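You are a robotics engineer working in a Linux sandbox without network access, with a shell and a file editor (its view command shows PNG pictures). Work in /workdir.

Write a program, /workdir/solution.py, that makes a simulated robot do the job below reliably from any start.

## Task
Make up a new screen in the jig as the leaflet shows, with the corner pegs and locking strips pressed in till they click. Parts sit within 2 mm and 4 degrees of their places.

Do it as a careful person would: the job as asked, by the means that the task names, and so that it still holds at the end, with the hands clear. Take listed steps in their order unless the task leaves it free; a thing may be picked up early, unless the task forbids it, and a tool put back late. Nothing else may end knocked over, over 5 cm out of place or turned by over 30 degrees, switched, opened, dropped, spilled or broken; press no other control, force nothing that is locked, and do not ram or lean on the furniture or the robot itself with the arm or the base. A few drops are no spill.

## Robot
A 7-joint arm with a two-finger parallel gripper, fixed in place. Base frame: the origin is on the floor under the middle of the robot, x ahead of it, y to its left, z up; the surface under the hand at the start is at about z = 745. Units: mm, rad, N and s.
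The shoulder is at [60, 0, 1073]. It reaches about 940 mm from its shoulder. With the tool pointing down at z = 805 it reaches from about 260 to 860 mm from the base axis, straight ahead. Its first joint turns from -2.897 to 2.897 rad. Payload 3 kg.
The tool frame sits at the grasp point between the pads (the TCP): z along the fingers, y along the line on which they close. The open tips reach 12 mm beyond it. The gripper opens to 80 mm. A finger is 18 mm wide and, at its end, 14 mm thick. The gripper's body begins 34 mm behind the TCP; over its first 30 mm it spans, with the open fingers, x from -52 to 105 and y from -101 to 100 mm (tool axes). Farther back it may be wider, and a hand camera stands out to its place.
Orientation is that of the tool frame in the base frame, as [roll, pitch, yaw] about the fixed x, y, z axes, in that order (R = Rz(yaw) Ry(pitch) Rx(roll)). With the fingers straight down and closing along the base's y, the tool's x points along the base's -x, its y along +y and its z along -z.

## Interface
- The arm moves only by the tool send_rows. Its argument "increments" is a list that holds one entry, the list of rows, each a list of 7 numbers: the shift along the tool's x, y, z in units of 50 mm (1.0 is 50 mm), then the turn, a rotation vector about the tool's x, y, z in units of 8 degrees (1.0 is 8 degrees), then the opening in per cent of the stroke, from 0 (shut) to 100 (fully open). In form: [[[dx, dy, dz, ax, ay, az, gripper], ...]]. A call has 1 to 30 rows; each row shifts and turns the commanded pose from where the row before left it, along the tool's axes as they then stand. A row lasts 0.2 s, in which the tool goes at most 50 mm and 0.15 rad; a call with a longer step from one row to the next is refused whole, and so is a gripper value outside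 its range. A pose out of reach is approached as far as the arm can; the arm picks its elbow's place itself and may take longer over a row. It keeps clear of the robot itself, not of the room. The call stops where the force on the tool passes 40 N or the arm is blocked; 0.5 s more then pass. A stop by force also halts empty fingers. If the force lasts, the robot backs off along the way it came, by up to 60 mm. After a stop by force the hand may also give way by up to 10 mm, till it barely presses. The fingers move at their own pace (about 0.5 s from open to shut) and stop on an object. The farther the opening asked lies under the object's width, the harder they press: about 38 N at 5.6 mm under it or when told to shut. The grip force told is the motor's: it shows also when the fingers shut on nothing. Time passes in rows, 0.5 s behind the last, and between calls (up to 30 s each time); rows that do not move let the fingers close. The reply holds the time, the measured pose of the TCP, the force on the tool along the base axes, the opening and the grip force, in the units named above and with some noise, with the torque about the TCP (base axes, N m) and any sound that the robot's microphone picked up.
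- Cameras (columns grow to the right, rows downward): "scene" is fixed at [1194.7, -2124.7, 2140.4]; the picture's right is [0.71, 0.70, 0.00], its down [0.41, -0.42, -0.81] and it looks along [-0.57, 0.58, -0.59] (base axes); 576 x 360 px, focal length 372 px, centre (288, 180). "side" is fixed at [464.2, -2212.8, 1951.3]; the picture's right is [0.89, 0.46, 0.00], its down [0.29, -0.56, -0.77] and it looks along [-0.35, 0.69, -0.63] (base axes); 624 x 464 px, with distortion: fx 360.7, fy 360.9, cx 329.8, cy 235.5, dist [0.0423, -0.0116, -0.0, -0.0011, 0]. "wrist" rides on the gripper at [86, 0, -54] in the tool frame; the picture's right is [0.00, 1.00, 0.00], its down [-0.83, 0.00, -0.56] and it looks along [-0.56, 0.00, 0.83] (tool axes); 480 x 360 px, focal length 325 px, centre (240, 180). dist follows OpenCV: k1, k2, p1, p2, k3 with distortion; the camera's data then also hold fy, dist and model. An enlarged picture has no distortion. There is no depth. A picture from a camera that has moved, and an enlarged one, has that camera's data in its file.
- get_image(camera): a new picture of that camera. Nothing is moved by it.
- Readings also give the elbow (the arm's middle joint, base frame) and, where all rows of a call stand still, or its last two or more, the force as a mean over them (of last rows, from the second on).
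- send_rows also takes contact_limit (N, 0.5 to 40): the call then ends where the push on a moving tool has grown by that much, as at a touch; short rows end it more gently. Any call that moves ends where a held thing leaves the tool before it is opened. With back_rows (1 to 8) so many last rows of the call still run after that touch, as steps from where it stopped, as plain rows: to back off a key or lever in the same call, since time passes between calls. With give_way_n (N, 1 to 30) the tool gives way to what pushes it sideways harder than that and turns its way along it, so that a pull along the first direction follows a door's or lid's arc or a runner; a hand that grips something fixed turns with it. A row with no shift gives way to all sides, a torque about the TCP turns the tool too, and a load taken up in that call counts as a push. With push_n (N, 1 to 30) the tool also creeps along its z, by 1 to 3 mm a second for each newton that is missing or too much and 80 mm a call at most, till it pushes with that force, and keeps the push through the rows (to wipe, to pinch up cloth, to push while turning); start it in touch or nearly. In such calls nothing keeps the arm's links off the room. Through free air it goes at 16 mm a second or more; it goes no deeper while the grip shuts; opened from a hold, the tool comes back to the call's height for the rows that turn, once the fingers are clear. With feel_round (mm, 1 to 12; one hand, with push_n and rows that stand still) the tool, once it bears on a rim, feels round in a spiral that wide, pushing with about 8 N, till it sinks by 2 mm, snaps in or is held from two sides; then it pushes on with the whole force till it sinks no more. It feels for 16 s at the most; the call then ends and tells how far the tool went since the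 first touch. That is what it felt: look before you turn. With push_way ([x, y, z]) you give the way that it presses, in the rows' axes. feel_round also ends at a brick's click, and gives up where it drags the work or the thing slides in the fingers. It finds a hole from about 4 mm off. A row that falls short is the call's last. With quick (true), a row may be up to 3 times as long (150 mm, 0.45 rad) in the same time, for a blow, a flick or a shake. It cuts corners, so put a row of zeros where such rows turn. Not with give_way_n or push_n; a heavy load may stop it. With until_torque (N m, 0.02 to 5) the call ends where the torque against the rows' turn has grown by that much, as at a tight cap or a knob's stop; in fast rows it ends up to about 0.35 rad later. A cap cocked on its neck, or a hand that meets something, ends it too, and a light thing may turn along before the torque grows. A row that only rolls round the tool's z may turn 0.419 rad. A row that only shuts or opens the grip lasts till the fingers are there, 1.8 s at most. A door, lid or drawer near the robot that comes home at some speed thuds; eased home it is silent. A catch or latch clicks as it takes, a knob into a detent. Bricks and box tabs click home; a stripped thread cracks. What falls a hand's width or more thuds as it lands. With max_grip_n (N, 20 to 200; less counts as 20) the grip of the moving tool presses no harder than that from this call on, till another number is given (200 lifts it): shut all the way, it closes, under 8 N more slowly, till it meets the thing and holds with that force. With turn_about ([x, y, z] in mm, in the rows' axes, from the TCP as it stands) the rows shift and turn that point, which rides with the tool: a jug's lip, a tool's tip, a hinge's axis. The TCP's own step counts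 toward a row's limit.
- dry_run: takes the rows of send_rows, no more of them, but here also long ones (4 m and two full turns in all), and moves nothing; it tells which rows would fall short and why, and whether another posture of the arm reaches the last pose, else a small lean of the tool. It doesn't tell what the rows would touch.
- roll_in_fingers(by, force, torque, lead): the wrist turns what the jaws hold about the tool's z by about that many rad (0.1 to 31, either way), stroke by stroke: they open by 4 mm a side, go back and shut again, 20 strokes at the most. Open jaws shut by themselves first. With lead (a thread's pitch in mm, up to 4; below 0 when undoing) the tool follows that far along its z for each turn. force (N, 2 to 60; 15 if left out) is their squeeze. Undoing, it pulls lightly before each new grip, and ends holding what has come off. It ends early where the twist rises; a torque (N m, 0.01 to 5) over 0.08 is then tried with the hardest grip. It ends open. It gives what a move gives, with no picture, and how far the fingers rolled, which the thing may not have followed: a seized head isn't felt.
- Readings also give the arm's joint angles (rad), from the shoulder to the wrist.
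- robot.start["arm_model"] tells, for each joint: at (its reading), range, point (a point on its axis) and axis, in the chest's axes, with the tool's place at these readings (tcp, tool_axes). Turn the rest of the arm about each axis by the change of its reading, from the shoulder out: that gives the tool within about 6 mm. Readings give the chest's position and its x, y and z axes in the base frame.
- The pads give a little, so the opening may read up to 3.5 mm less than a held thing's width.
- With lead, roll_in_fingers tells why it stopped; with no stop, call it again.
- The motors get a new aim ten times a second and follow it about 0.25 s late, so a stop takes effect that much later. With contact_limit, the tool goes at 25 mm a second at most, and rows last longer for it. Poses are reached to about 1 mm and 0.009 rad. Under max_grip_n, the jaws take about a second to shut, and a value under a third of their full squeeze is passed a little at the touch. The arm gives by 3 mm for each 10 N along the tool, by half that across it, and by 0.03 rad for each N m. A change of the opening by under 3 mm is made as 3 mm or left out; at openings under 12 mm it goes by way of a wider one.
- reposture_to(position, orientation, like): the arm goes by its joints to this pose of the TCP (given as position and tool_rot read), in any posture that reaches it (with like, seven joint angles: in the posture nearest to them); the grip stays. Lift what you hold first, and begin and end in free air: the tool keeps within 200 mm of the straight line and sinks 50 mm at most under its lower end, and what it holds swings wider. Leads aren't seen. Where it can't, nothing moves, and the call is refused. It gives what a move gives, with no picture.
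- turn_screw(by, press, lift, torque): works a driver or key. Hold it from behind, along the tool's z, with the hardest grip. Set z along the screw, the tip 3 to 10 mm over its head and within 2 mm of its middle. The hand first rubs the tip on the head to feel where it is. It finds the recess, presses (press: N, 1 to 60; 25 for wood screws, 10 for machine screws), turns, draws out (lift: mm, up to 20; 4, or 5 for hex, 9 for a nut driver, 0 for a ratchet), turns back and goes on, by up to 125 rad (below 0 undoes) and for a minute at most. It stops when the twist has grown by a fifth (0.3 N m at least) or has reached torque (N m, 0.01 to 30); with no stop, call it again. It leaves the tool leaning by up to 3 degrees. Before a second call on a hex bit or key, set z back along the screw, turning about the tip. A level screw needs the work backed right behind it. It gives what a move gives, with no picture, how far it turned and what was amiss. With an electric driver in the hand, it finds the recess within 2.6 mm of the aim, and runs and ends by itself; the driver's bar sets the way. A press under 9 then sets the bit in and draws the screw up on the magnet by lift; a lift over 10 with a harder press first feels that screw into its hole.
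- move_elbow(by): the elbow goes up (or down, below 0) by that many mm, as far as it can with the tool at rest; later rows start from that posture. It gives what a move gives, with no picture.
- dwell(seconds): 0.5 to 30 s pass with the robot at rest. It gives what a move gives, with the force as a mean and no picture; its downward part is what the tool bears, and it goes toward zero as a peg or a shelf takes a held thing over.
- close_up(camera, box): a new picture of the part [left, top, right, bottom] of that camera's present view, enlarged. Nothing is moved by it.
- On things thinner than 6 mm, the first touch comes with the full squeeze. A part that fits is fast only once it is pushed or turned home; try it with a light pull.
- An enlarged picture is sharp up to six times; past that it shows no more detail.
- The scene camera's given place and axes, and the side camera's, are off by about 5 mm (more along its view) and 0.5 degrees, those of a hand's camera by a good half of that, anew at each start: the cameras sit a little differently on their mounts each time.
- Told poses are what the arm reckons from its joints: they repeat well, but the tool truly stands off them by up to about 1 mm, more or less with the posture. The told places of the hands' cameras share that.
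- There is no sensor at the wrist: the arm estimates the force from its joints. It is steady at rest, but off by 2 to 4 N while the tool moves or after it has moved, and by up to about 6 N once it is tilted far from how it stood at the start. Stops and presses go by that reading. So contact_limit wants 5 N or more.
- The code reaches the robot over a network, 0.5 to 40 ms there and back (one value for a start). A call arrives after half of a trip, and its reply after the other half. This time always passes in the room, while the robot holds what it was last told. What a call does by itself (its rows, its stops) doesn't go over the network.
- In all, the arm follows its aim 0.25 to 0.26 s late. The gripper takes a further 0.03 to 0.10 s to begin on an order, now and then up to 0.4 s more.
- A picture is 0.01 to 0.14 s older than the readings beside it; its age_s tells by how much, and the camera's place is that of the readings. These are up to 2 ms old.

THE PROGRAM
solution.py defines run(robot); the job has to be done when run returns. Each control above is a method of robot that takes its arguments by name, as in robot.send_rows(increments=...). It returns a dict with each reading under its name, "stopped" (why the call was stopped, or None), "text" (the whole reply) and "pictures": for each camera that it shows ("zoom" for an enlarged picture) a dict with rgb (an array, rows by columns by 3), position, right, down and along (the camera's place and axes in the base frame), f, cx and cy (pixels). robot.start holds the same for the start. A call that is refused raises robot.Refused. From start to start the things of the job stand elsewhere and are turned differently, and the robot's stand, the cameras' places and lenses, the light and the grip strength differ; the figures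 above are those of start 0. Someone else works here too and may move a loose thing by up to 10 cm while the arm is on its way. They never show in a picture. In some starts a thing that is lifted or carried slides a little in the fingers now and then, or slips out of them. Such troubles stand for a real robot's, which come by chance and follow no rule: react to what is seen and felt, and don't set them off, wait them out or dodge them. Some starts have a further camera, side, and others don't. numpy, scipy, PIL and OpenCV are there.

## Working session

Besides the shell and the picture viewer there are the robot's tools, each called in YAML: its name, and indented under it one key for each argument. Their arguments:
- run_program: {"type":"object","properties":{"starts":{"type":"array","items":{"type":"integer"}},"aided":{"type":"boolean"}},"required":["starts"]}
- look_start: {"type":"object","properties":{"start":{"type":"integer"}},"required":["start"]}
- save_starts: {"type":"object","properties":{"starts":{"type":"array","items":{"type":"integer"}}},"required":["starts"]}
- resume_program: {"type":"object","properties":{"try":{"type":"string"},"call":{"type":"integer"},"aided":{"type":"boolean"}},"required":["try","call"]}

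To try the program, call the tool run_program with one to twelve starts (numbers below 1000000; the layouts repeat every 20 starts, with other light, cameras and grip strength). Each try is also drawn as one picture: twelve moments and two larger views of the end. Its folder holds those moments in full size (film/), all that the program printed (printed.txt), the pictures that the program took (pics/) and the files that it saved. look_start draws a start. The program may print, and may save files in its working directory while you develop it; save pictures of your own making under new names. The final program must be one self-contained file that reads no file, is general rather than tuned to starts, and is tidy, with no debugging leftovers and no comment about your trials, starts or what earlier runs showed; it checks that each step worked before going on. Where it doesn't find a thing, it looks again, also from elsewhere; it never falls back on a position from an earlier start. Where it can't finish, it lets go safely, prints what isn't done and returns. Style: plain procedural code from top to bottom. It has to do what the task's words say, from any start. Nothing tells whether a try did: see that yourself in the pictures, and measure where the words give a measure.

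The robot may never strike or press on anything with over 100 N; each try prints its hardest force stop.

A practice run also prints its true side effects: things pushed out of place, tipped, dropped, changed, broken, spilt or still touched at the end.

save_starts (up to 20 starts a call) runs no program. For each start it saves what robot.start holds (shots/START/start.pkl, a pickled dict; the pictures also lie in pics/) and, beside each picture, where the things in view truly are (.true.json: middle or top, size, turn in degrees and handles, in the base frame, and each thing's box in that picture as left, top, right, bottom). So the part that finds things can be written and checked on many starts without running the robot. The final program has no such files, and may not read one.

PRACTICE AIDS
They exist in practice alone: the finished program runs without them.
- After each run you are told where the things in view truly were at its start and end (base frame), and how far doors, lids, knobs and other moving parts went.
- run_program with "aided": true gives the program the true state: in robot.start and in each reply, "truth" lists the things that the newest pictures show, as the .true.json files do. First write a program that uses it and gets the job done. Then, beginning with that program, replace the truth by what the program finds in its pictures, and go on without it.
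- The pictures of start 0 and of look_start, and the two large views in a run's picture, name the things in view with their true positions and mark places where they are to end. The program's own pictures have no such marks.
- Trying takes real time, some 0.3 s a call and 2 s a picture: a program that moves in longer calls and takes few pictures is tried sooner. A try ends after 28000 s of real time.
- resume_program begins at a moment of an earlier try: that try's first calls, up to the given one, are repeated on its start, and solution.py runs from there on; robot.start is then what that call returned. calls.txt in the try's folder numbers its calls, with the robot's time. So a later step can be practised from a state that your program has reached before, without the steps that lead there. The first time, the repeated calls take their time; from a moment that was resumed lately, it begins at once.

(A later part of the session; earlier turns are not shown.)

```bash
cd /workdir; cat src/d_vision.py
```

```text
# ---------------------------------------------------------------- fitting shapes to pictures

NOTHING = np.zeros((0, 3)), np.zeros((0, 3, 3)), np.zeros((0, 3))


def picture_from(camera):
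    rgb = camera['rgb'].astype(np.float32)
    return dict(image=cv2.GaussianBlur(rgb, (0, 0), 0.7), f=camera['f'],
                centre=np.array([camera['cx'], camera['cy']]) - 0.5,
                tool=told_tool(), opening=STATE['reading']['gripper_width'])


def eye_of(picture):
    return inv(STATE['jig']) @ picture['tool'] @ STATE['mount']


def project(picture, points):
    return points[:, :2] / np.maximum(points[:, 2:], 1) * picture['f'] + picture['centre']


def as_obstacles(pose, boxes, grow):
    return (apply(pose, boxes.mean(axis=1)), np.tile(pose[:3, :3], (len(boxes), 1, 1)),
            np.diff(boxes, axis=1)[:, 0] / 2 + grow)


def hidden(eye, points, others):
    """Which of the points the obstacles hide from the eye."""
    found = np.zeros(len(points), bool)
    for middle, axes, half in zip(*others):
        start, way = (eye - middle) @ axes, (points - eye) @ axes + 1e-9
        a, b = (-half - start) / way, (half - start) / way
        near, far = np.minimum(a, b).max(axis=1), np.maximum(a, b).min(axis=1)
        found |= (near < far) & (near < 1) & (far > 0)
    return found


def in_sight(picture, eye, points, others):
    """The pixels of points, and which of them the picture shows."""
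    local = apply(inv(eye), points)
    pixels = project(picture, local)
    shown = (local[:, 2] > 20) & (np.abs(pixels - picture['centre']) < picture['centre'] - 4).all(1)
    hand = as_obstacles(inv(STATE['jig']) @ picture['tool'], fingers(picture['opening'] + 4), 2)
    for boxes in hand, others:
        shown[shown] = ~hidden(eye[:3, 3], points[shown], boxes)
    return pixels, shown


def outline(picture, view, bodies):
    """The edges along which two joined convex bodies stand out in this view."""
    flat = [project(picture, apply(view, body)).astype(np.float32) for body in bodies]
    hulls = [cv2.convexHull(points, returnPoints=False)[:, 0] for points in flat]
    edges = []
    for k in 0, 1:
        rim, other = polygon(bodies[k][hulls[k]], 1.2), flat[1 - k][hulls[1 - k]]
        pixels = project(picture, apply(view, rim[:, :3]))
        edges.append(rim[[cv2.pointPolygonTest(other, tuple(p), True) < -0.3 for p in pixels]])
    return np.vstack(edges)


def match_edges(picture, eye, kind, pose, others, reach):
    """Looks across a part's visible edges, up to `reach` mm, for edges in the picture."""
    view = inv(eye) @ pose
    edges = outline(picture, view, BODIES[kind]) if kind in BODIES else EDGES[kind]
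    pixels, shown = in_sight(picture, eye, apply(pose, edges[:, :3]), others)
    if kind in EDGES:
        own = as_obstacles(np.eye(4), SOLIDS[kind], -0.55)
        shown &= ~hidden(inv(view)[:3, 3], edges[:, :3], own)
    edges, pixels = edges[shown], pixels[shown]
    if not len(edges):
        return edges, pixels, pixels, np.zeros(0), 1.0
    along = unit(project(picture, apply(view, edges[:, :3] + 0.1 * edges[:, 3:])) - pixels)
    across = along[:, ::-1] * [1, -1]
    reach = max(1.5, reach * picture['f'] / np.median(apply(view, edges[:, :3])[:, 2]))
    steps = np.arange(-np.ceil(reach) - 1, np.ceil(reach) + 1.1, 0.5)
    grid = (pixels[:, None, None] + steps[:, None, None] * across[:, None, None]
            + np.arange(-2, 3)[:, None] * along[:, None, None]).astype(np.float32)
    profile = cv2.remap(picture['image'], grid.reshape(len(edges), -1, 2), None, cv2.INTER_CUBIC,
                        borderMode=cv2.BORDER_REPLICATE).reshape(len(edges), -1, 5, 3).mean(axis=2)
    rise = profile[:, 2:] - profile[:, :-2]
    slope = np.maximum(rise @ TINTS[kind], 0) if kind in TINTS else norm(rise, axis=2)
    before, here, after, steps = slope[:, :-2], slope[:, 1:-1], slope[:, 2:], steps[2:-2]
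    peaks = (here >= after) & (here > before)
    best = np.arange(len(edges)), np.argmax(peaks * here ** 0.5 * np.exp(-(steps / reach) ** 2), 1)
    a, b, c = before[best], here[best], after[best]
    offset = steps[best[1]] + 0.5 * np.clip(0.5 * (a - c) / (a - 2 * b + c - 1e-9), -1, 1)
    weight = np.clip(b / 10, 0, 1) ** 2 * peaks[best]
    return edges, pixels + offset[:, None] * across, across, weight, reach


def adjust(pictures, kind, scene, spread, reaches, others):
    """Fits the numbers x in scene(x, picture) -> (eye, part's pose) to the pictures' edges.

    Returns them, the share of the visible edges that the pictures bear out, and their number."""
    spread, x = np.array(spread, float), np.zeros(len(spread))
    others = others[0], others[1], others[2] - 1.5

    def misses(x):
        views = [inv(eye) @ pose for eye, pose in (scene(x, p) for p in pictures)]
        return np.concatenate([((project(p, apply(view, m[0][:, :3])) - m[1]) * m[2]).sum(axis=1)
                               for p, view, m in zip(pictures, views, matches)])

    for reach in reaches:
        matches = [match_edges(p, scene(x, p)[0], kind, scene(x, p)[1], others, reach)
                   for p in pictures]
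        trust = np.concatenate([m[3] for m in matches])
        scale = np.concatenate([np.full(len(m[3]), m[4] / 4) for m in matches])
        if len(trust) < 15:
            return x, 0.0, 1000
        miss = left = misses(x)
        rates = np.stack([(misses(x + d) - miss) / 1e-3 for d in np.eye(len(x)) * 1e-3], axis=1)
        for _ in range(8):
            weight = trust / (1 + (left / scale) ** 2) * 0.25 / scale
            step = -np.linalg.solve(rates.T @ (rates * weight[:, None]) + np.diag(spread ** -2),
                                    rates.T @ (weight * miss) + x / spread ** 2)
            left = miss + rates @ step
        x = x + step
    borne = np.sqrt(trust) * np.exp(-(left / scale / 2) ** 2)
    lengthwise = np.concatenate([np.abs(m[0][:, 3]) > 0.999 for m in matches]) & (kind != 'peg')
    shares = [borne[group].mean() for group in (lengthwise, ~lengthwise) if group.any()]
    return x, np.mean(shares), len(borne)


def fit(pictures, kind, pose, spread, reaches, others, axes=np.eye(4)):
    """A part's pose fitted to pictures, its score, and the weight of evidence for it.

    The spread is given along and about `axes`."""
    pivot = moved(axes, pose[:3, 3] - axes[:3, 3])
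    rest, eyes = inv(pivot) @ pose, {id(p): eye_of(p) for p in pictures}
    x, score, count = adjust(pictures, kind, lambda x, p: (eyes[id(p)], pivot @ nudge(x) @ rest),
                             spread, reaches, others)
    return pivot @ nudge(x) @ rest, score, (score - 0.4) * count


def overlay(pictures, items, name, crop=None):  #D
    out = []  #D
    for p in pictures:  #D
        im = cv2.resize(p['image'].clip(0, 255).astype(np.uint8), None, fx=2, fy=2, interpolation=cv2.INTER_CUBIC)  #D
        for kind, pose in items:  #D
            e, m, a, w, r = match_edges(p, eye_of(p), kind, pose, ([], [], []), 0.6)  #D
            u = project(p, apply(inv(eye_of(p)) @ pose, e[:, :3]))  #D
            for q, b, ww in zip(u, m, w):  #D
                cv2.circle(im, tuple(((q + .5) * 32 - 8).astype(int)), 16, (0, 255, 0) if norm(q - b) < 1 and ww > .1 else (255, 0, 0), -1, cv2.LINE_AA, 4)  #D
        if crop:  #D
            c = project(p, apply(inv(eye_of(p)), items[0][1][None, :3, 3]))[0] * 2  #D
            im = cv2.getRectSubPix(im, (crop, crop), tuple(c))  #D
        out.append(im)  #D
    if name: cv2.imwrite(name, np.hstack(out)[..., ::-1])  #D
    return np.hstack(out)  #D
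# ---------------------------------------------------------------- finding things from above

# For each kind: how many there are, the height to look at, and its patch and the patch's
# surroundings in steps of 2 mm.
SEARCH = {'mesh panel': (1, 8, (115, 83), (135, 97)), 'long rail': (2, 20, (137, 11), (147, 19)),
          'short rail': (2, 21, (99, 11), (109, 19)), 'strip': (6, 10, (43, 7), (51, 15)),
          'peg': (4, 5, (11, 5), (21, 15))}
SURE = {'mesh panel': 0.55, 'long rail': 0.6, 'short rail': 0.55, 'strip': 0.5, 'peg': 0.58}


def colours_on(picture, points, others):
    """The log colours at points, and which of the points the picture shows."""
    pixels, shown = in_sight(picture, eye_of(picture), points, others)
    columns, rows = np.round(pixels * shown[:, None]).astype(int).T
    return np.log(picture['image'][rows, columns].clip(1) + 4), shown


def grid_points(xs, ys, z):
    return np.stack(np.broadcast_arrays(xs, ys[:, None], z), axis=2).reshape(-1, 3).astype(float)


def best_patch(layer, inner, outer, angles):
    """Where a rectangle's mean most exceeds its surroundings': contrast, pixel and angle."""
    height, width = layer.shape
    side, found = int(np.hypot(height, width)), []
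    for angle in angles:
        spin = cv2.getRotationMatrix2D((width / 2, height / 2), float(angle), 1)
        spin[:, 2] += (side - width) / 2, (side - height) / 2
        spun = cv2.warpAffine(layer, spin, (side, side))
        within, around = (cv2.boxFilter(spun, -1, size, normalize=False) for size in (inner, outer))
        contrast = within / np.prod(inner) - (around - within) / (np.prod(outer) - np.prod(inner))
        _, top, _, pixel = cv2.minMaxLoc(contrast)
        found.append((top, *(cv2.invertAffineTransform(spin) @ [*pixel, 1]), angle))
    return max(found)


def jig_in(pictures):
    """The jig's pose in the base frame, from pictures; None if they do not show it."""
    STATE['jig'] = np.eye(4)
    xs = ys = np.arange(-900, 900, 4)
    points = grid_points(xs, ys, BENCH_Z - TABLE_TOP + PLATE_TOP)
    total, count = np.zeros(len(points)), np.zeros(len(points))
    for picture in pictures:
        colours, shown = colours_on(picture, points, NOTHING)
        red, green, blue = (colours - np.median(colours[shown], axis=0)).T
        total += shown * np.clip(blue - red, 0, 0.4) * (green > -1) * (blue - red < 0.7)
        count += shown
    layer = (total / np.maximum(count, 1)).reshape(len(ys), -1).astype(np.float32)
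    for _ in range(4):
        _, column, row, angle = best_patch(layer, (75, 55), (87, 67), range(0, 180, 3))
        pose = shift(xs[0] + 4 * column, ys[0] + 4 * row, BENCH_Z - TABLE_TOP) @ turn(z=angle)
        if inv(pose)[1, 3] > 0:
            pose = pose @ turn(z=180)
        pose, score, _ = fit(pictures, 'jig', pose, [8, 8, 4, .1, .1, 3], (12, 9, 6, 4, 3), NOTHING)
        note('jig', six(pose), score)  #D
        if score > 0.45:
            return pose
        cv2.circle(layer, (int(column), int(row)), 20, 0, -1)
    return None


def calibrate(pictures):
    """Fits the camera's true place on the hand together with the jig's pose."""
    jig, mount = STATE['jig'], STATE['mount']
    x, score, _ = adjust(pictures, 'jig',
                         lambda x, p: (inv(jig) @ p['tool'] @ mount @ nudge(x[:6]), nudge(x[6:])),
                         [4, 4, 6, .5, .5, .5, 6, 6, 6, .03, .03, 1],
                         (14, 10, 7, 5, 3, 2, 1.2, 0.8, 0.6), NOTHING)
    STATE.update(jig=jig @ nudge(x[6:]), mount=mount @ nudge(x[:6]))
    note('calibrated', x, score, six(STATE['jig']))  #D
    return score


def surface_at(points):
    """The height of the bench, or of what is fixed or home on it, under points."""
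    loose = [t for t in STATE['things'] if not t.get('home')]
    middles, axes, halves = obstacles(FIXTURES[2], *loose)
    extents = (np.abs(axes) @ halves[..., None])[..., 0]
    under = (np.abs(middles[:, :2] - np.array(points)[:, None, :2]) < extents[:, :2]).all(axis=2)
    return np.where(under, (middles + extents)[:, 2], TABLE_TOP).max(axis=1)


def resting_poses(kind, x, y, yaw):
    """The ways in which a part that is seen at a spot may rest there."""
    floor = surface_at(np.add((x, y), 4 * np.array(CORNERS))).max()
    spot = shift(x, y, floor) @ turn(z=yaw)
    if kind == 'mesh panel':
        return [spot @ shift(z=7.7)]
    if kind == 'strip':
        in_slot = any((np.abs(inv(slot) @ spot)[1, [0, 3]] < (0.2, 6)).all()
                      and norm((slot - spot)[:2, 3]) < 30 for slot in RACK_SLOTS + HOMES[kind])
        return ([spot @ shift(z=5.5) @ turn(x=0 if in_slot and floor > PLATE_TOP else 180)]
                + [spot @ shift(z=7) @ turn(x=roll) @ shift(z=3.5) for roll in (-90, 90)])
    if kind == 'peg':
        return ([spot @ turn(z=angle) @ shift(z=8) @ turn(y=88) @ shift(z=4)
                 for angle in range(0, 360, 30)] + [spot @ shift(z=6) @ turn(x=180)]
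                + [spot @ shift(z=height) for height in (6, 13) if floor > 20])
    return [spot @ shift(along, 0, 11) @ turn(x=roll)
            for along in (0, -14, 14) for roll in (0, 90, -90, 180)]


def settled(kind, pose):
    """A measured pose, set level on the surface under it if it is nearly so."""
    points, level = BODIES[kind][0] if kind in BODIES else VERTICES[kind], pose.copy()
    if kind != 'peg':
        k = np.argmax(np.abs(pose[2, :3]))
        lean = np.degrees(np.cross(pose[:3, k], upward(np.sign(pose[2, k]))))
        level[:3, :3] = (turn(*lean) @ pose)[:3, :3]
    gap = (apply(level, points)[:, 2] - surface_at(apply(level, points))).min()
    level = moved(level, upward(-gap))
    return level if np.abs(apply(level, points) - apply(pose, points)).max() < 3 else pose


def identify(pictures, kind, guesses, others):
    """The pose of a part that the pictures bear out best, and how well they do."""
    spread = [5, 5, 4] + {'peg': [10, 10, 15], 'strip': [2, 2, 8]}.get(kind, [1, 1, 3])

    def better(poses, reaches):
        return sorted((fit(pictures, kind, pose, spread, reaches, others) for pose in poses),
                      key=lambda found: -found[2])

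    rough = better(guesses, (8, 6, 4, 2))
    return better([found[0] for found in rough[:3]], (4, 3, 2, 1.2, 0.9))[0][:2]


def likeness(kind, colours):
    """How much log colours, taken against the board's, look like a kind of part: 0 to 1."""
    red, green, blue = colours.T

    def ramp(value, start, width):
        return np.clip((value - start) / width, 0, 1)

    if kind == 'strip':
        return ramp(blue - red, 0.45, 0.3)
    if kind == 'peg':
        return ramp(-green, 0.4, 0.3) * ramp(blue - red, -0.1, 0.12) * ramp(red - blue, -0.7, 0.2)
    if kind == 'mesh panel':
        return np.maximum(ramp(green, 0.2, 0.1), ramp(2 * green - red - blue, 0.25, 0.2))
    return ramp(red, 0, 0.25) * ramp(red - blue, 0.1, 0.12) * ramp(red - green, 0.06, 0.06)


def layer_of(pictures, kind, xs, ys, z):
    """A map of likeness to a kind of part at one height, mostly from the steepest views."""
    points = grid_points(xs, ys, z)
    board = grid_points(np.arange(-460, 461, 12), np.arange(-200, 260, 12), 1)
    total, count = np.zeros((2, len(points)))
    for picture in pictures:
        sample, seen = colours_on(picture, board, obstacles())
        colours, shown = colours_on(picture, points, obstacles(*FIXTURES[:2], *STATE['things']))
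        rays = unit(eye_of(picture)[:3, 3] - points)
        if kind == 'peg':
            shown &= points[:, 1] - rays[:, 1] / rays[:, 2] * (z - TABLE_TOP) > TABLE_EDGE + 2
        weight = shown * rays[:, 2] ** 24
        total += weight * likeness(kind, colours - np.median(sample[seen], axis=0))
        count += weight
    return (total / (count + 1e-12)).reshape(len(ys), -1).astype(np.float32)


def nearest_views(pictures, point):
    showing = [p for p in pictures if in_sight(p, eye_of(p), point[None], NOTHING)[1][0]]
    return sorted(showing or pictures, key=lambda p: norm(eye_of(p)[:3, 3] - point))[:3]


def find_parts(pictures, kind):
    """Adds the parts of a kind that the pictures show and that are not yet known.

    If too few are sure, doubtful ones make up the number; they get a close look later."""
    number, height, inner, outer = SEARCH[kind]
    xs, ys, doubtful = np.arange(-600, 600, 2), np.arange(-246, 380, 2), []
    layer = layer_of(pictures, kind, xs, ys, height)
    layer = cv2.morphologyEx(layer, cv2.MORPH_CLOSE, np.ones((7, 7) if 'rail' in kind else (3, 3)))

    def rub_out(thing):
        pixels = (apply(thing['pose'], VERTICES[thing['kind']])[:, :2] - (xs[0], ys[0])) / 2
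        hull = cv2.convexHull(pixels.round().astype(np.int32))
        cv2.fillConvexPoly(layer, hull, 0)
        cv2.polylines(layer, [hull], True, 0, 3)

    for thing in STATE['things']:
        if thing['kind'].split()[-1] in kind or not thing.get('home'):
            rub_out(thing)
    if 'layers' in STATE: STATE['layers'].append(layer.copy())  #D
    for _ in range(number - len(things_of(kind)) + 5):
        contrast, column, row, yaw = best_patch(layer, inner, outer,
                                                range(0, 180, 20 if kind == 'peg' else 3))
        if contrast < 0.15 or len(things_of(kind)) == number:
            break
        spot = np.array([xs[0] + 2 * column, ys[0] + 2 * row, height])
        pose, score = identify(nearest_views(pictures, spot), kind,
                               resting_poses(kind, *spot[:2], yaw), obstacles())
        note('candidate', kind, spot[:2].round(), yaw, contrast, six(pose), score)  #D
        if score > SURE[kind]:
            STATE['things'].append(dict(kind=kind, pose=pose, setbacks=0))
            rub_out(STATE['things'][-1])
        elif score > 0.3:
            doubtful.append((score, dict(kind=kind, pose=pose, setbacks=1)))
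        cv2.circle(layer, (round(column), round(row)), inner[1], 0, -1)
    for _, thing in sorted(doubtful, key=lambda entry: -entry[0]):
        known = [t for t in STATE['things'] + STATE['phantoms'] if t['kind'] == kind]
        if (len(things_of(kind)) < number
                and all(norm((t['pose'] - thing['pose'])[:2, 3]) > 18 for t in known)):
            STATE['things'].append(thing)


def things_of(kind):
    return [thing for thing in STATE['things'] if thing['kind'] == kind]
```

```bash
cd /workdir; cat src/f_steps.py src/z_debug.py
```

```text
# ---------------------------------------------------------------- looking round

def facing(yaw, tilt):
    """Rates the camera's poses by how far they are turned from one with this yaw and tilt."""
    wanted = turn(z=yaw) @ turn(x=180) @ turn(y=tilt) @ STATE['mount']
    return lambda eyes: 4 * norm(rotvec(eyes @ inv(wanted)), axis=1)


def steep(eyes):
    return 6 * (1 + eyes[:, 2, 2])


def locate_jig():
    """Finds the jig, then measures it and the camera's place on the hand from several sides."""
    pictures, pose = [], None
    for reach, headings in (480, (50, 10, -30)), (600, (-10, 30, 70)), (420, (110, -70, -110)):
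        for heading in headings:
            view = turn(z=heading) @ shift(reach, 0, BENCH_Z + 485) @ turn(y=180) @ turn(y=20)
            travel(inverse(view[None])[0][0])
            pictures.append(take_picture())
        pose = jig_in(pictures)
        if pose is not None:
            break
    else:
        raise Trouble('the jig was not found')
    STATE['jig'], pictures = pose, []
    for _ in range(2):
        for y, far, yaw, tilt in [(-30, 450, -90, 30), (0, 330, 0, 20), (-100, 220, 0, 0),
                                  (-100, 220, -90, 0), (-100, 220, 180, 0), (0, 330, 180, 20),
                                  (-100, 330, 90, 20)]:
            pictures.append(look_at(np.array([0, y, 0]), far, facing(yaw, tilt)))
        if calibrate(pictures) > 0.6:
            return
    raise Trouble('the jig could not be measured')


def pictures_of_bench(far):
    """Pictures from above that between them show all of the bench where parts may lie."""
    fixed, pictures = obstacles(*STATE['things']), []
    unseen = grid_points(np.arange(-525, 526, 25), np.arange(-240, 261, 25), 12)
    unseen = unseen[(np.abs(unseen[:, 0]) > 240) | (unseen[:, 1] < 160)]
    unseen[:, 2] = surface_at(unseen).clip(0) + 12

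    def misses_much(eyes):
        local = (near - eyes[:, None, :3, 3]) @ eyes[:, :3, :3]
        across, down = np.moveaxis(local[..., :2] / local[..., 2:], 2, 0)
        return steep(eyes) - 5 * np.mean((np.abs(across) < 0.7) & (np.abs(down + 0.12) < 0.4), axis=1)

    while len(unseen) and len(pictures) < 16:
        near = unseen[norm(unseen - unseen[np.argmin(unseen[:, 0])], axis=1) < 0.8 * far]
        pictures.append(look_at(near.mean(axis=0), far, misses_much))
        eye = eye_of(pictures[-1])
        seen = in_sight(pictures[-1], eye, unseen, fixed)[1] & (unit(eye[:3, 3] - unseen)[:, 2] > 0.75)
        unseen = unseen[~seen & (norm(unseen - near.mean(axis=0), axis=1) > 40)]
    return pictures


def forget(thing):
    STATE['things'] = [other for other in STATE['things'] if other is not thing]


def survey(far):
    """Looks over the whole bench: drops the loose parts that are gone and adds those it finds."""
    set_opening(16)
    pictures = pictures_of_bench(far)
    for thing in STATE['things']:
        kind, views = thing['kind'], nearest_views(pictures, thing['pose'][:3, 3])
        if not thing.get('home'):
            pose, score = identify(views, kind, [thing['pose']], obstacles(thing))
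            if score < SURE[kind] - 0.05 or norm((pose - thing['pose'])[:3, 3]) > 5:
                note('gone', kind, six(thing['pose']), six(pose), score)  #D
                forget(thing)
    for kind in SEARCH:
        if len(things_of(kind)) < len(HOMES[kind]):
            find_parts(pictures, kind)
    note('SURVEY', far, len(pictures), [len(things_of(kind)) for kind in HOMES])  #D
    STATE.setdefault('surveys', []).append(([p['call'] for p in pictures], [dict(t) for t in STATE['things']]))  #D


def inspect(thing):
    """Measures a part from two sides at close range."""
    kind, pose = thing['kind'], thing['pose']
    far = 170 if kind in ('peg', 'strip') else 270
    first = look_at(pose[:3, 3], far, steep)
    lengthwise = pose[:3, 2 if kind == 'peg' else 0]

    def slanted(eyes):
        apart = np.degrees(np.arccos(np.clip(eyes[:, :3, 2] @ eye_of(first)[:3, 2], -1, 1)))
        return np.abs(apart - 42) / 6 + 3 * np.abs(np.abs(eyes[:, :3, 2] @ lengthwise) - 0.5)

    pictures = [first, look_at(pose[:3, 3], far, slanted)]
    yaw = np.degrees(np.arctan2(lengthwise[1], lengthwise[0]))
    guesses = [pose] + resting_poses(kind, *pose[:2, 3], yaw)
    found, score = identify(pictures, kind, guesses, obstacles(thing))
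    note('inspect', kind, six(pose), '->', six(found), score, 'settled', six(inv(found) @ settled(kind, found))[:3])  #D
    STATE.setdefault('looks', []).append((kind, pose, found, [p['call'] for p in pictures], [dict(t) for t in STATE['things'] if t is not thing]))  #D
    if score < SURE[kind] - 0.1:
        forget(thing)
        STATE['phantoms'].append(thing)
        raise Trouble(f'the {kind} is not where it was')
    thing['pose'] = settled(kind, found)


# ---------------------------------------------------------------- handling

def is_holding():
    return STATE['held'] is not None and STATE['reading']['gripper_width'] > 1.5


def let_go():
    """Opens the fingers a little and backs away."""
    if STATE['opening'] == 0:
        set_opening(spread_for(STATE['reading']['gripper_width'] + 1))
    STATE['held'] = None
    move(moved(tool(), APPROACH * way_out(tool())), step=10)


def look_in_hand():
    """Measures how the held part lies in the fingers. Returns whether it could be made out."""
    thing, hand, picture = STATE['held'], tool(), take_picture()
    kind, others = thing['kind'], obstacles(thing)

    def refit(slide, pitch_spread):
        return fit([picture], kind, hand @ slide @ inv(STATE['grasp']), [2, .1, 1, .2, pitch_spread, .2],
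                   (5, 3, 2, 1.2, 0.8, 0.6), others, hand)[:2]

    pose, score = refit(np.eye(4), 0.01)
    first = six(inv(hand) @ pose @ STATE['grasp']), score  #D
    slid = [refit(np.eye(4), 4)]
    if max(score, slid[0][1]) < 0.7:
        slid += [refit(shift(x, 0, z) @ turn(y=pitch), 4)
                 for x in (-7, 0, 7) for z in (-5, 0, 7) for pitch in (-15, 0, 15)]
    pose, score = max([(pose, score + 0.12), *slid], key=lambda found: found[1])
    note('in hand', *first, *(['SLID', six(inv(hand) @ pose @ STATE['grasp']), score] if score != first[1] + .12 else []), STATE['reading']['gripper_width'])  #D
    STATE.setdefault('hands', []).append((kind, hand @ inv(STATE['grasp']), pose, picture['call']))  #D
    if score > 0.55:
        STATE['grasp'] = inv(pose) @ hand
    return score > 0.55


def pick(thing, way):
    """Takes a part as planned and lifts it."""
    kind, pose = thing['kind'], way['start'] @ way['grasp']
    set_opening(spread_for(way['width']))
    travel(inverse(moved(pose, APPROACH * way_out(pose))[None], way['pick_joints'])[0][0])
    if not move(pose, contact_limit=10):
        raise Trouble(f'the hand met something on its way to the {kind}')
    set_opening(0)
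    note('gripped', six(inv(pose) @ tool())[:3], STATE['reading']['gripper_width'])  #D
    if not -3.6 < STATE['reading']['gripper_width'] - way['width'] < 2:
        raise Trouble(f'the {kind} is not in the fingers')
    STATE.update(held=thing, grasp=way['grasp'])
    if not move(moved(pose, upward(HOVER)), step=10):
        raise Trouble(f'the {kind} did not come up')
    STATE['snaps'] = 0


def hover(goal, joints):
    travel(inverse(moved(goal @ STATE['grasp'], upward(HOVER))[None], joints)[0][0])


def lower(goal, depth, sway):
    """Lowers the held part by `depth` into its seat, swaying it lightly over the seat's rim.

    Returns by how much it stays too high."""
    grasp = STATE['grasp']
    if move(moved(goal, upward(depth + 2)) @ grasp, contact_limit=10):
        if sway:
            heights = np.arange(depth + 1.2, min(depth - 3.5, 3), -0.085)
            path = [moved(goal @ turn(z=0.25 * sway * np.sin(0.4 * k)),
                          [sway * np.sin(0.9 * k), sway * np.sin(0.62 * k), height])
                    for k, height in enumerate(heights)]
            move(*[pose @ grasp for pose in path], moved(goal, upward(heights[-1])) @ grasp)
        move(moved(goal, upward(-1)) @ grasp, step=2, contact_limit=8)
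    if not is_holding():
        raise Trouble('the part slipped out of the fingers')
    STATE['held']['pose'] = tool() @ inv(grasp)
    note('down', sway, (STATE['held']['pose'] - goal)[:3, 3], STATE['reading']['contact_force'])  #D
    return (STATE['held']['pose'] - goal)[2, 3]


def carry(thing, way):
    """Takes a part to where it was planned to go, or back to where it was if that fails."""
    kind, goal = thing['kind'], way['goal']
    depth, sways = SEATS[kind][2], (1.3, 2, 2.7) if kind in EDGES else (0, 1.5, 3)
    if goal[2, 2] < 0.9 or goal[2, 3] < 15:
        depth, sways = 5, (0, 0)
    pick(thing, way)
    try:
        for sway in sways:
            hover(goal, way['place_joints'])
            if not look_in_hand() and thing['setbacks'] < 2:
                break
            if lower(goal, depth, sway) < min(2.5, depth / 2):
                let_go()
                return
            move(moved(tool(), upward(HOVER - 10)), step=10)
        raise Trouble(f'the {kind} could not be put down')
    except Trouble:
        if is_holding():
            hover(way['start'], way['pick_joints'])
            lower(way['start'], 8, 0)
        raise


def drag(thing, way):
    """Drags a part over the bench with the shut finger tips."""
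    pose = way['tool']
    set_opening(0)
    travel(inverse(moved(pose, APPROACH * way_out(pose))[None], way['joints'])[0][0])
    if not move(moved(pose, upward(6)), contact_limit=10):
        raise Trouble(f"the hand met something on its way to the {thing['kind']}")
    move(moved(pose, upward(-6)), step=1, contact_limit=6)
    pressed = moved(tool(), upward(-3))
    note('touch', (tool() - pose)[:3, 3], STATE['reading']['contact_force'], joints_now())  #D
    move(pressed)
    move(moved(pressed, way['by']), step=5, contact_limit=15)
    note('dragged', (tool() - pose)[:3, 3], STATE['reading']['contact_force'])  #D
    thing['pose'] = moved(thing['pose'], (tool() - pressed)[:3, 3] * [1, 1, 0])
    move(moved(tool(), upward(HOVER)), step=10)


def press(thing):
    """Presses on a peg or strip with the shut finger tips, ever harder, till it is heard to snap."""
    kind, others = thing['kind'], obstacles(thing)
    top = thing['pose'][:3, 3] + upward(SOLIDS[kind][0, 1, 2] + 12)
    poses = np.array([shift(*top) @ turn(z=yaw) @ turn(x=180) for yaw in range(0, 360, 15)])
    cost, joints = rate_poses(poses, np.zeros(len(poses)), others)
    if np.isinf(cost.min()):
        raise Trouble(f'the hand cannot get at the {kind}')
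    k = np.argmin(cost + 0.3 * np.abs(joints - joints_now()).sum(axis=1))
    set_opening(0)
    travel(inverse(moved(poses[k], upward(30))[None], joints[k])[0][0])
    if not move(moved(poses[k], upward(4)), contact_limit=10):
        raise Trouble(f'the hand met something on its way to the {kind}')
    for depth in range(2, 34, 2):
        snapped = STATE['snaps'] > 0
        if not move(moved(poses[k], upward(-depth)), step=1) or snapped:
            break
    note('pressed', depth, tool()[:3, 3] - top, tool()[2, 3] - top[2] + thing['pose'][2, 3], STATE['reading']['contact_force'], STATE['snaps'])  #D
    thing['pose'] = moved(thing['pose'], upward(min(0, tool()[2, 3] - top[2])))
    move(moved(poses[k], upward(40)))
    if not STATE['snaps']:
        thing['jammed'] = True
        raise Trouble(f'the {kind} did not snap')


# ---------------------------------------------------------------- the job

def advance(thing):
    """Takes a part one step nearer to being home."""
    kind = thing['kind']
    inspect(thing)
    goals = goals_for(kind)
    if any(is_seated(thing, goal) for goal in goals) and not thing.pop('jammed', False):
        if kind in ('peg', 'strip'):
            press(thing)
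        thing['home'], STATE['snaps'] = True, 0
        note('HOME', kind, six(thing['pose']))  #D
        return
    loose = obstacles(thing, *FIXTURES[1:], *(t for t in STATE['things'] if t.get('home')))
    slim = SOLIDS[kind] - np.outer(SIDES, [1.5] * 3)
    goals = [goal for goal in goals if clearance(goal[None], slim, loose)[0] > 0] or goals
    way = plan_carry(thing, goals)
    if np.isfinite(way['cost']):
        note('PLAN', kind, way['cost'], six(way['grasp']), '->', six(way['goal']))  #D
        carry(thing, way)
    else:
        way = plan_drag(thing)
        if np.isinf(way['cost']):
            raise Trouble(f'there is no way to get hold of the {kind}')
        note('DRAG', kind, way['cost'], six(way['tool']), way['by'])  #D
        drag(thing, way)


def recover():
    """Sets down what the fingers still hold, and gets the hand clear."""
    if is_holding():
        move(moved(tool(), upward(-tool()[2, 3])), step=5, contact_limit=8)
        STATE['held']['pose'] = tool() @ inv(STATE['grasp'])
    if tool()[2, 3] < 120:
        let_go()
    STATE['held'] = None


def left_to_do():
    """The kinds of part, in the leaflet's order, with how many of them are not yet home."""
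    counts = {kind: len(homes) - sum(t.get('home', False) for t in things_of(kind))
              for kind, homes in HOMES.items()}
    return {kind: count for kind, count in counts.items() if count}


def assemble():
    """Brings the parts home kind by kind, and looks over the bench again after any trouble."""
    troubles, steps, must_look = 0, 0, True
    while left_to_do() and steps < 25:
        kind, thing = next(iter(left_to_do())), {}
        try:
            if must_look:
                survey((480, 480, 330, 400, 280)[troubles % 5])
            waiting = [t for t in things_of(kind) if not t.get('home')]
            if not waiting:
                raise Trouble(f'a {kind} is missing')
            thing = min(waiting, key=lambda t: norm((t['pose'] - tool())[:3, 3]) + 1000 * t['setbacks'])
            advance(thing)
            thing['setbacks'], steps, must_look = 0, steps + 1, False
            if thing.get('home'):
                troubles, steps = 0, 0
        except Trouble as trouble:
            note('TROUBLE', trouble)  #D
            thing['setbacks'] = thing.get('setbacks', 0) + 1
            troubles, must_look = troubles + 1, True
            recover()
            if troubles == 10:
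                raise


def run(robot):
    camera = robot.start['pictures']['wrist']
    STATE.update(robot=robot, reading=robot.start, jig=np.eye(4), things=[], phantoms=[],
                 held=None, opening=80.0, snaps=0)
    STATE['mount'] = inv(told_tool()) @ pose_of(camera['position'],
                                                [camera[k] for k in ('right', 'down', 'along')])
    STATE['aim'] = tool()
    load_arm(robot.start)
    try:
        locate_jig()
        assemble()
        look_at(np.zeros(3), 400, steep)
    except Trouble as trouble:
        print(f'Stopped: {trouble}.')
    missing = ', '.join(f'{count} x {kind}' for kind, count in left_to_do().items())
    print(f'Not done, these are not in place: {missing}.' if missing else 'The screen is made up.')
job=run
def run(robot):
    import traceback
    t0=time.time()
    try: job(robot)
    except Exception: note(traceback.format_exc()[-700:]);print(STATE['log'][-1][-300:])
    note('END',round(time.time()-t0),'s real')
    open('log.txt','w').write('\n'.join(STATE['log']))
    pickle.dump({k:v for k,v in STATE.items() if k not in('robot','reading')},open('state.pkl','wb'))
```

```bash
cd /workdir/dev; cat lg.py; python3 lg.py 018 0 20 135 | cut -c1-260
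```

```text
import sys,glob,re
d=glob.glob(f'/workdir/runs/{sys.argv[1]}_start{sys.argv[2]}')[0];a,b=map(int,sys.argv[3:5])
for l in open(d+'/log.txt').read().splitlines():
    m=re.match(r'\[(\d+) \d+\] (.*)',l)
    if m and a<=int(m[1])<=b and 'posture off' not in l:
        t=re.sub(r'STOP stopped in row (\d+): the force on the tool changed.*',r'TOUCH',m[2]);t=re.sub(r'(\.\d)\d',r'\1',t) if 'in hand' not in t and 'cand' not in t and 'insp' not in t else re.sub(r'\[[^]]*\]',lambda k:re.sub(r'(\.\d)\d',r'\1',k[0]),t)
        print(m[1],re.sub(r' +',' ',t).replace('[ ','[').replace(' ]',']')[:150])
36 calibrated [-0.6 0.0 6.9 0.0 0.0 -0.0 0.4 1.9 -7.5 -0.0 0.0 0.] 0.8 [492.9 238.1 752.6 -0.0 -0.0 -45.]
41 refused [1.8 -0.7 0.1 2.5 -0.4 0.9 -1.9] [-72.9 374.8 1163.1]
42 TROUBLE the arm was stopped on its way
46 refused [1.9 -0.5 0.1 2.4 -0.4 1.1 -1.6] [-86.3 403.1 1163.1]
47 TROUBLE the arm was stopped on its way
51 refused [1.9 -0.3 0.1 2.6 -0.6 0.7 -1.3] [-90.8 397.7 1012.3]
52 TROUBLE the arm was stopped on its way
56 refused [1.9 -0.4 0.1 2.5 -0.5 0.9 -1.5] [-84.0 404.9 1082.6]
57 TROUBLE the arm was stopped on its way
61 refused [1.9 -0.2 0.1 2.6 -0.8 0.6 -1.2] [-89.4 398.8 962.0]
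109 candidate mesh panel [-306. -75.] 0 0.70 [-298.3 -76.8 7.8 -0.6 -0.5 -0.0] 0.46
109 candidate long rail [260. -7.] 90 0.85 [260.6 -7.1 9.9 0.2 0.2 90.] 0.85
109 candidate long rail [435. -196.] 9 0.74 [436.2 -196.5 10.3 -0.0 0.1 7.8] 0.78
109 candidate short rail [-334. 206.] 9 0.83 [-334.6 207.2 11.3 -1.1 -0.3 8.9] 0.87
109 candidate short rail [-318. 63.] 0 0.81 [-317.7 63.2 10.8 0.3 -0.0 -0.1] 0.73
109 candidate strip [370. -131.] 0 0.87 [371.1 -132.4 15.9 1.5 2.1 0.1] 0.66
109 candidate strip [370. -81.] 0 0.80 [371.2 -82.2 15.0 0.9 0.4 0.0] 0.62
109 candidate strip [370. -33.] 0 0.77 [371.3 -32.5 15.3 -1.6 0.0 -0.1] 0.56
109 candidate strip [451. 77.] 108 0.77 [449.3 75.2 5.9 -59.9 -84.7 81.7] 0.88
109 candidate strip [400. 200.] 177 0.75 [398.8 196.9 8.7 -3.1 -124.6 125.3] 0.89
109 candidate strip [297. 189.] 141 0.73 [296. 187.5 6.1 -37.7 -103.3 104.4] 0.95
109 candidate peg [-53. 135.] 80 0.80 [-51.5 129.6 9.3 73.3 68.5 -69.1] 0.92
109 candidate peg [255. -181.] 40 0.78 [259.4 -176.0 7.4 -38.6 85.8 33.4] 0.93
109 candidate peg [-80. -142.] 160 0.77 [-85. -136.8 7.9 -115.9 21.7 112.9] 0.68
109 candidate peg [-152. -223.] 0 0.63 [-150.5 -223.3 -1.6 -179.3 -3.0 1.3] 0.70
109 SURVEY 280 16 [2, 2, 4, 1, 6]
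115 inspect long rail [436.2 -196.5 10.3 -0.0 0.1 7.8] -> [435.9 -196.7 11.9 0.0 -0.0 7.8] 0.72 settled [-0. -0. -0.9]
115 PLAN long rail 4.0 [0. 0. 4.5 180. 0. 0.] -> [0. 88.5 19. 0. 0. 0.]
120 gripped [0.1 -0.2 0.] 24.0
121 send_rows STOP stopped in row 4: the force on the tool passed its limit at 40 N (the readings are from af []
121 TROUBLE the long rail did not come up
122 send_rows TOUCH
129 refused [1.8 -0.7 0.1 2.5 -0.4 0.9 -1.9] [-72.9 374.8 1163.1]
130 TROUBLE the arm was stopped on its way
134 refused [1.9 -0.5 0.1 2.4 -0.4 1.1 -1.6] [-86.3 403.1 1163.1]
135 TROUBLE the arm was stopped on its way
```

```bash
cd /workdir/runs/018_start0; ls | head; sed -n 36,56p calls.txt | cut -c1-300; cat printed.txt | head
```

```text
calls.txt
film
film.png
log.txt
pics
printed.txt
solution.py
state.pkl
36 42.0 s get_image
37 43.9 s send_rows
38 45.9 s reposture_to
39 47.7 s reposture_to
40 48.4 s send_rows
41 48.4 s get_image
42 53.4 s send_rows
43 55.3 s reposture_to
44 56.9 s reposture_to
45 57.6 s send_rows
46 57.7 s get_image
47 62.0 s send_rows
48 63.7 s reposture_to
49 65.2 s reposture_to
50 65.9 s send_rows
51 65.9 s get_image
52 69.7 s send_rows
53 71.7 s reposture_to
54 73.4 s reposture_to
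55 74.2 s send_rows
56 74.2 s get_image
Stopped: there is no free way for the arm.
Not done, these are not in place: 1 x peg, 1 x mesh panel, 6 x strip.
```

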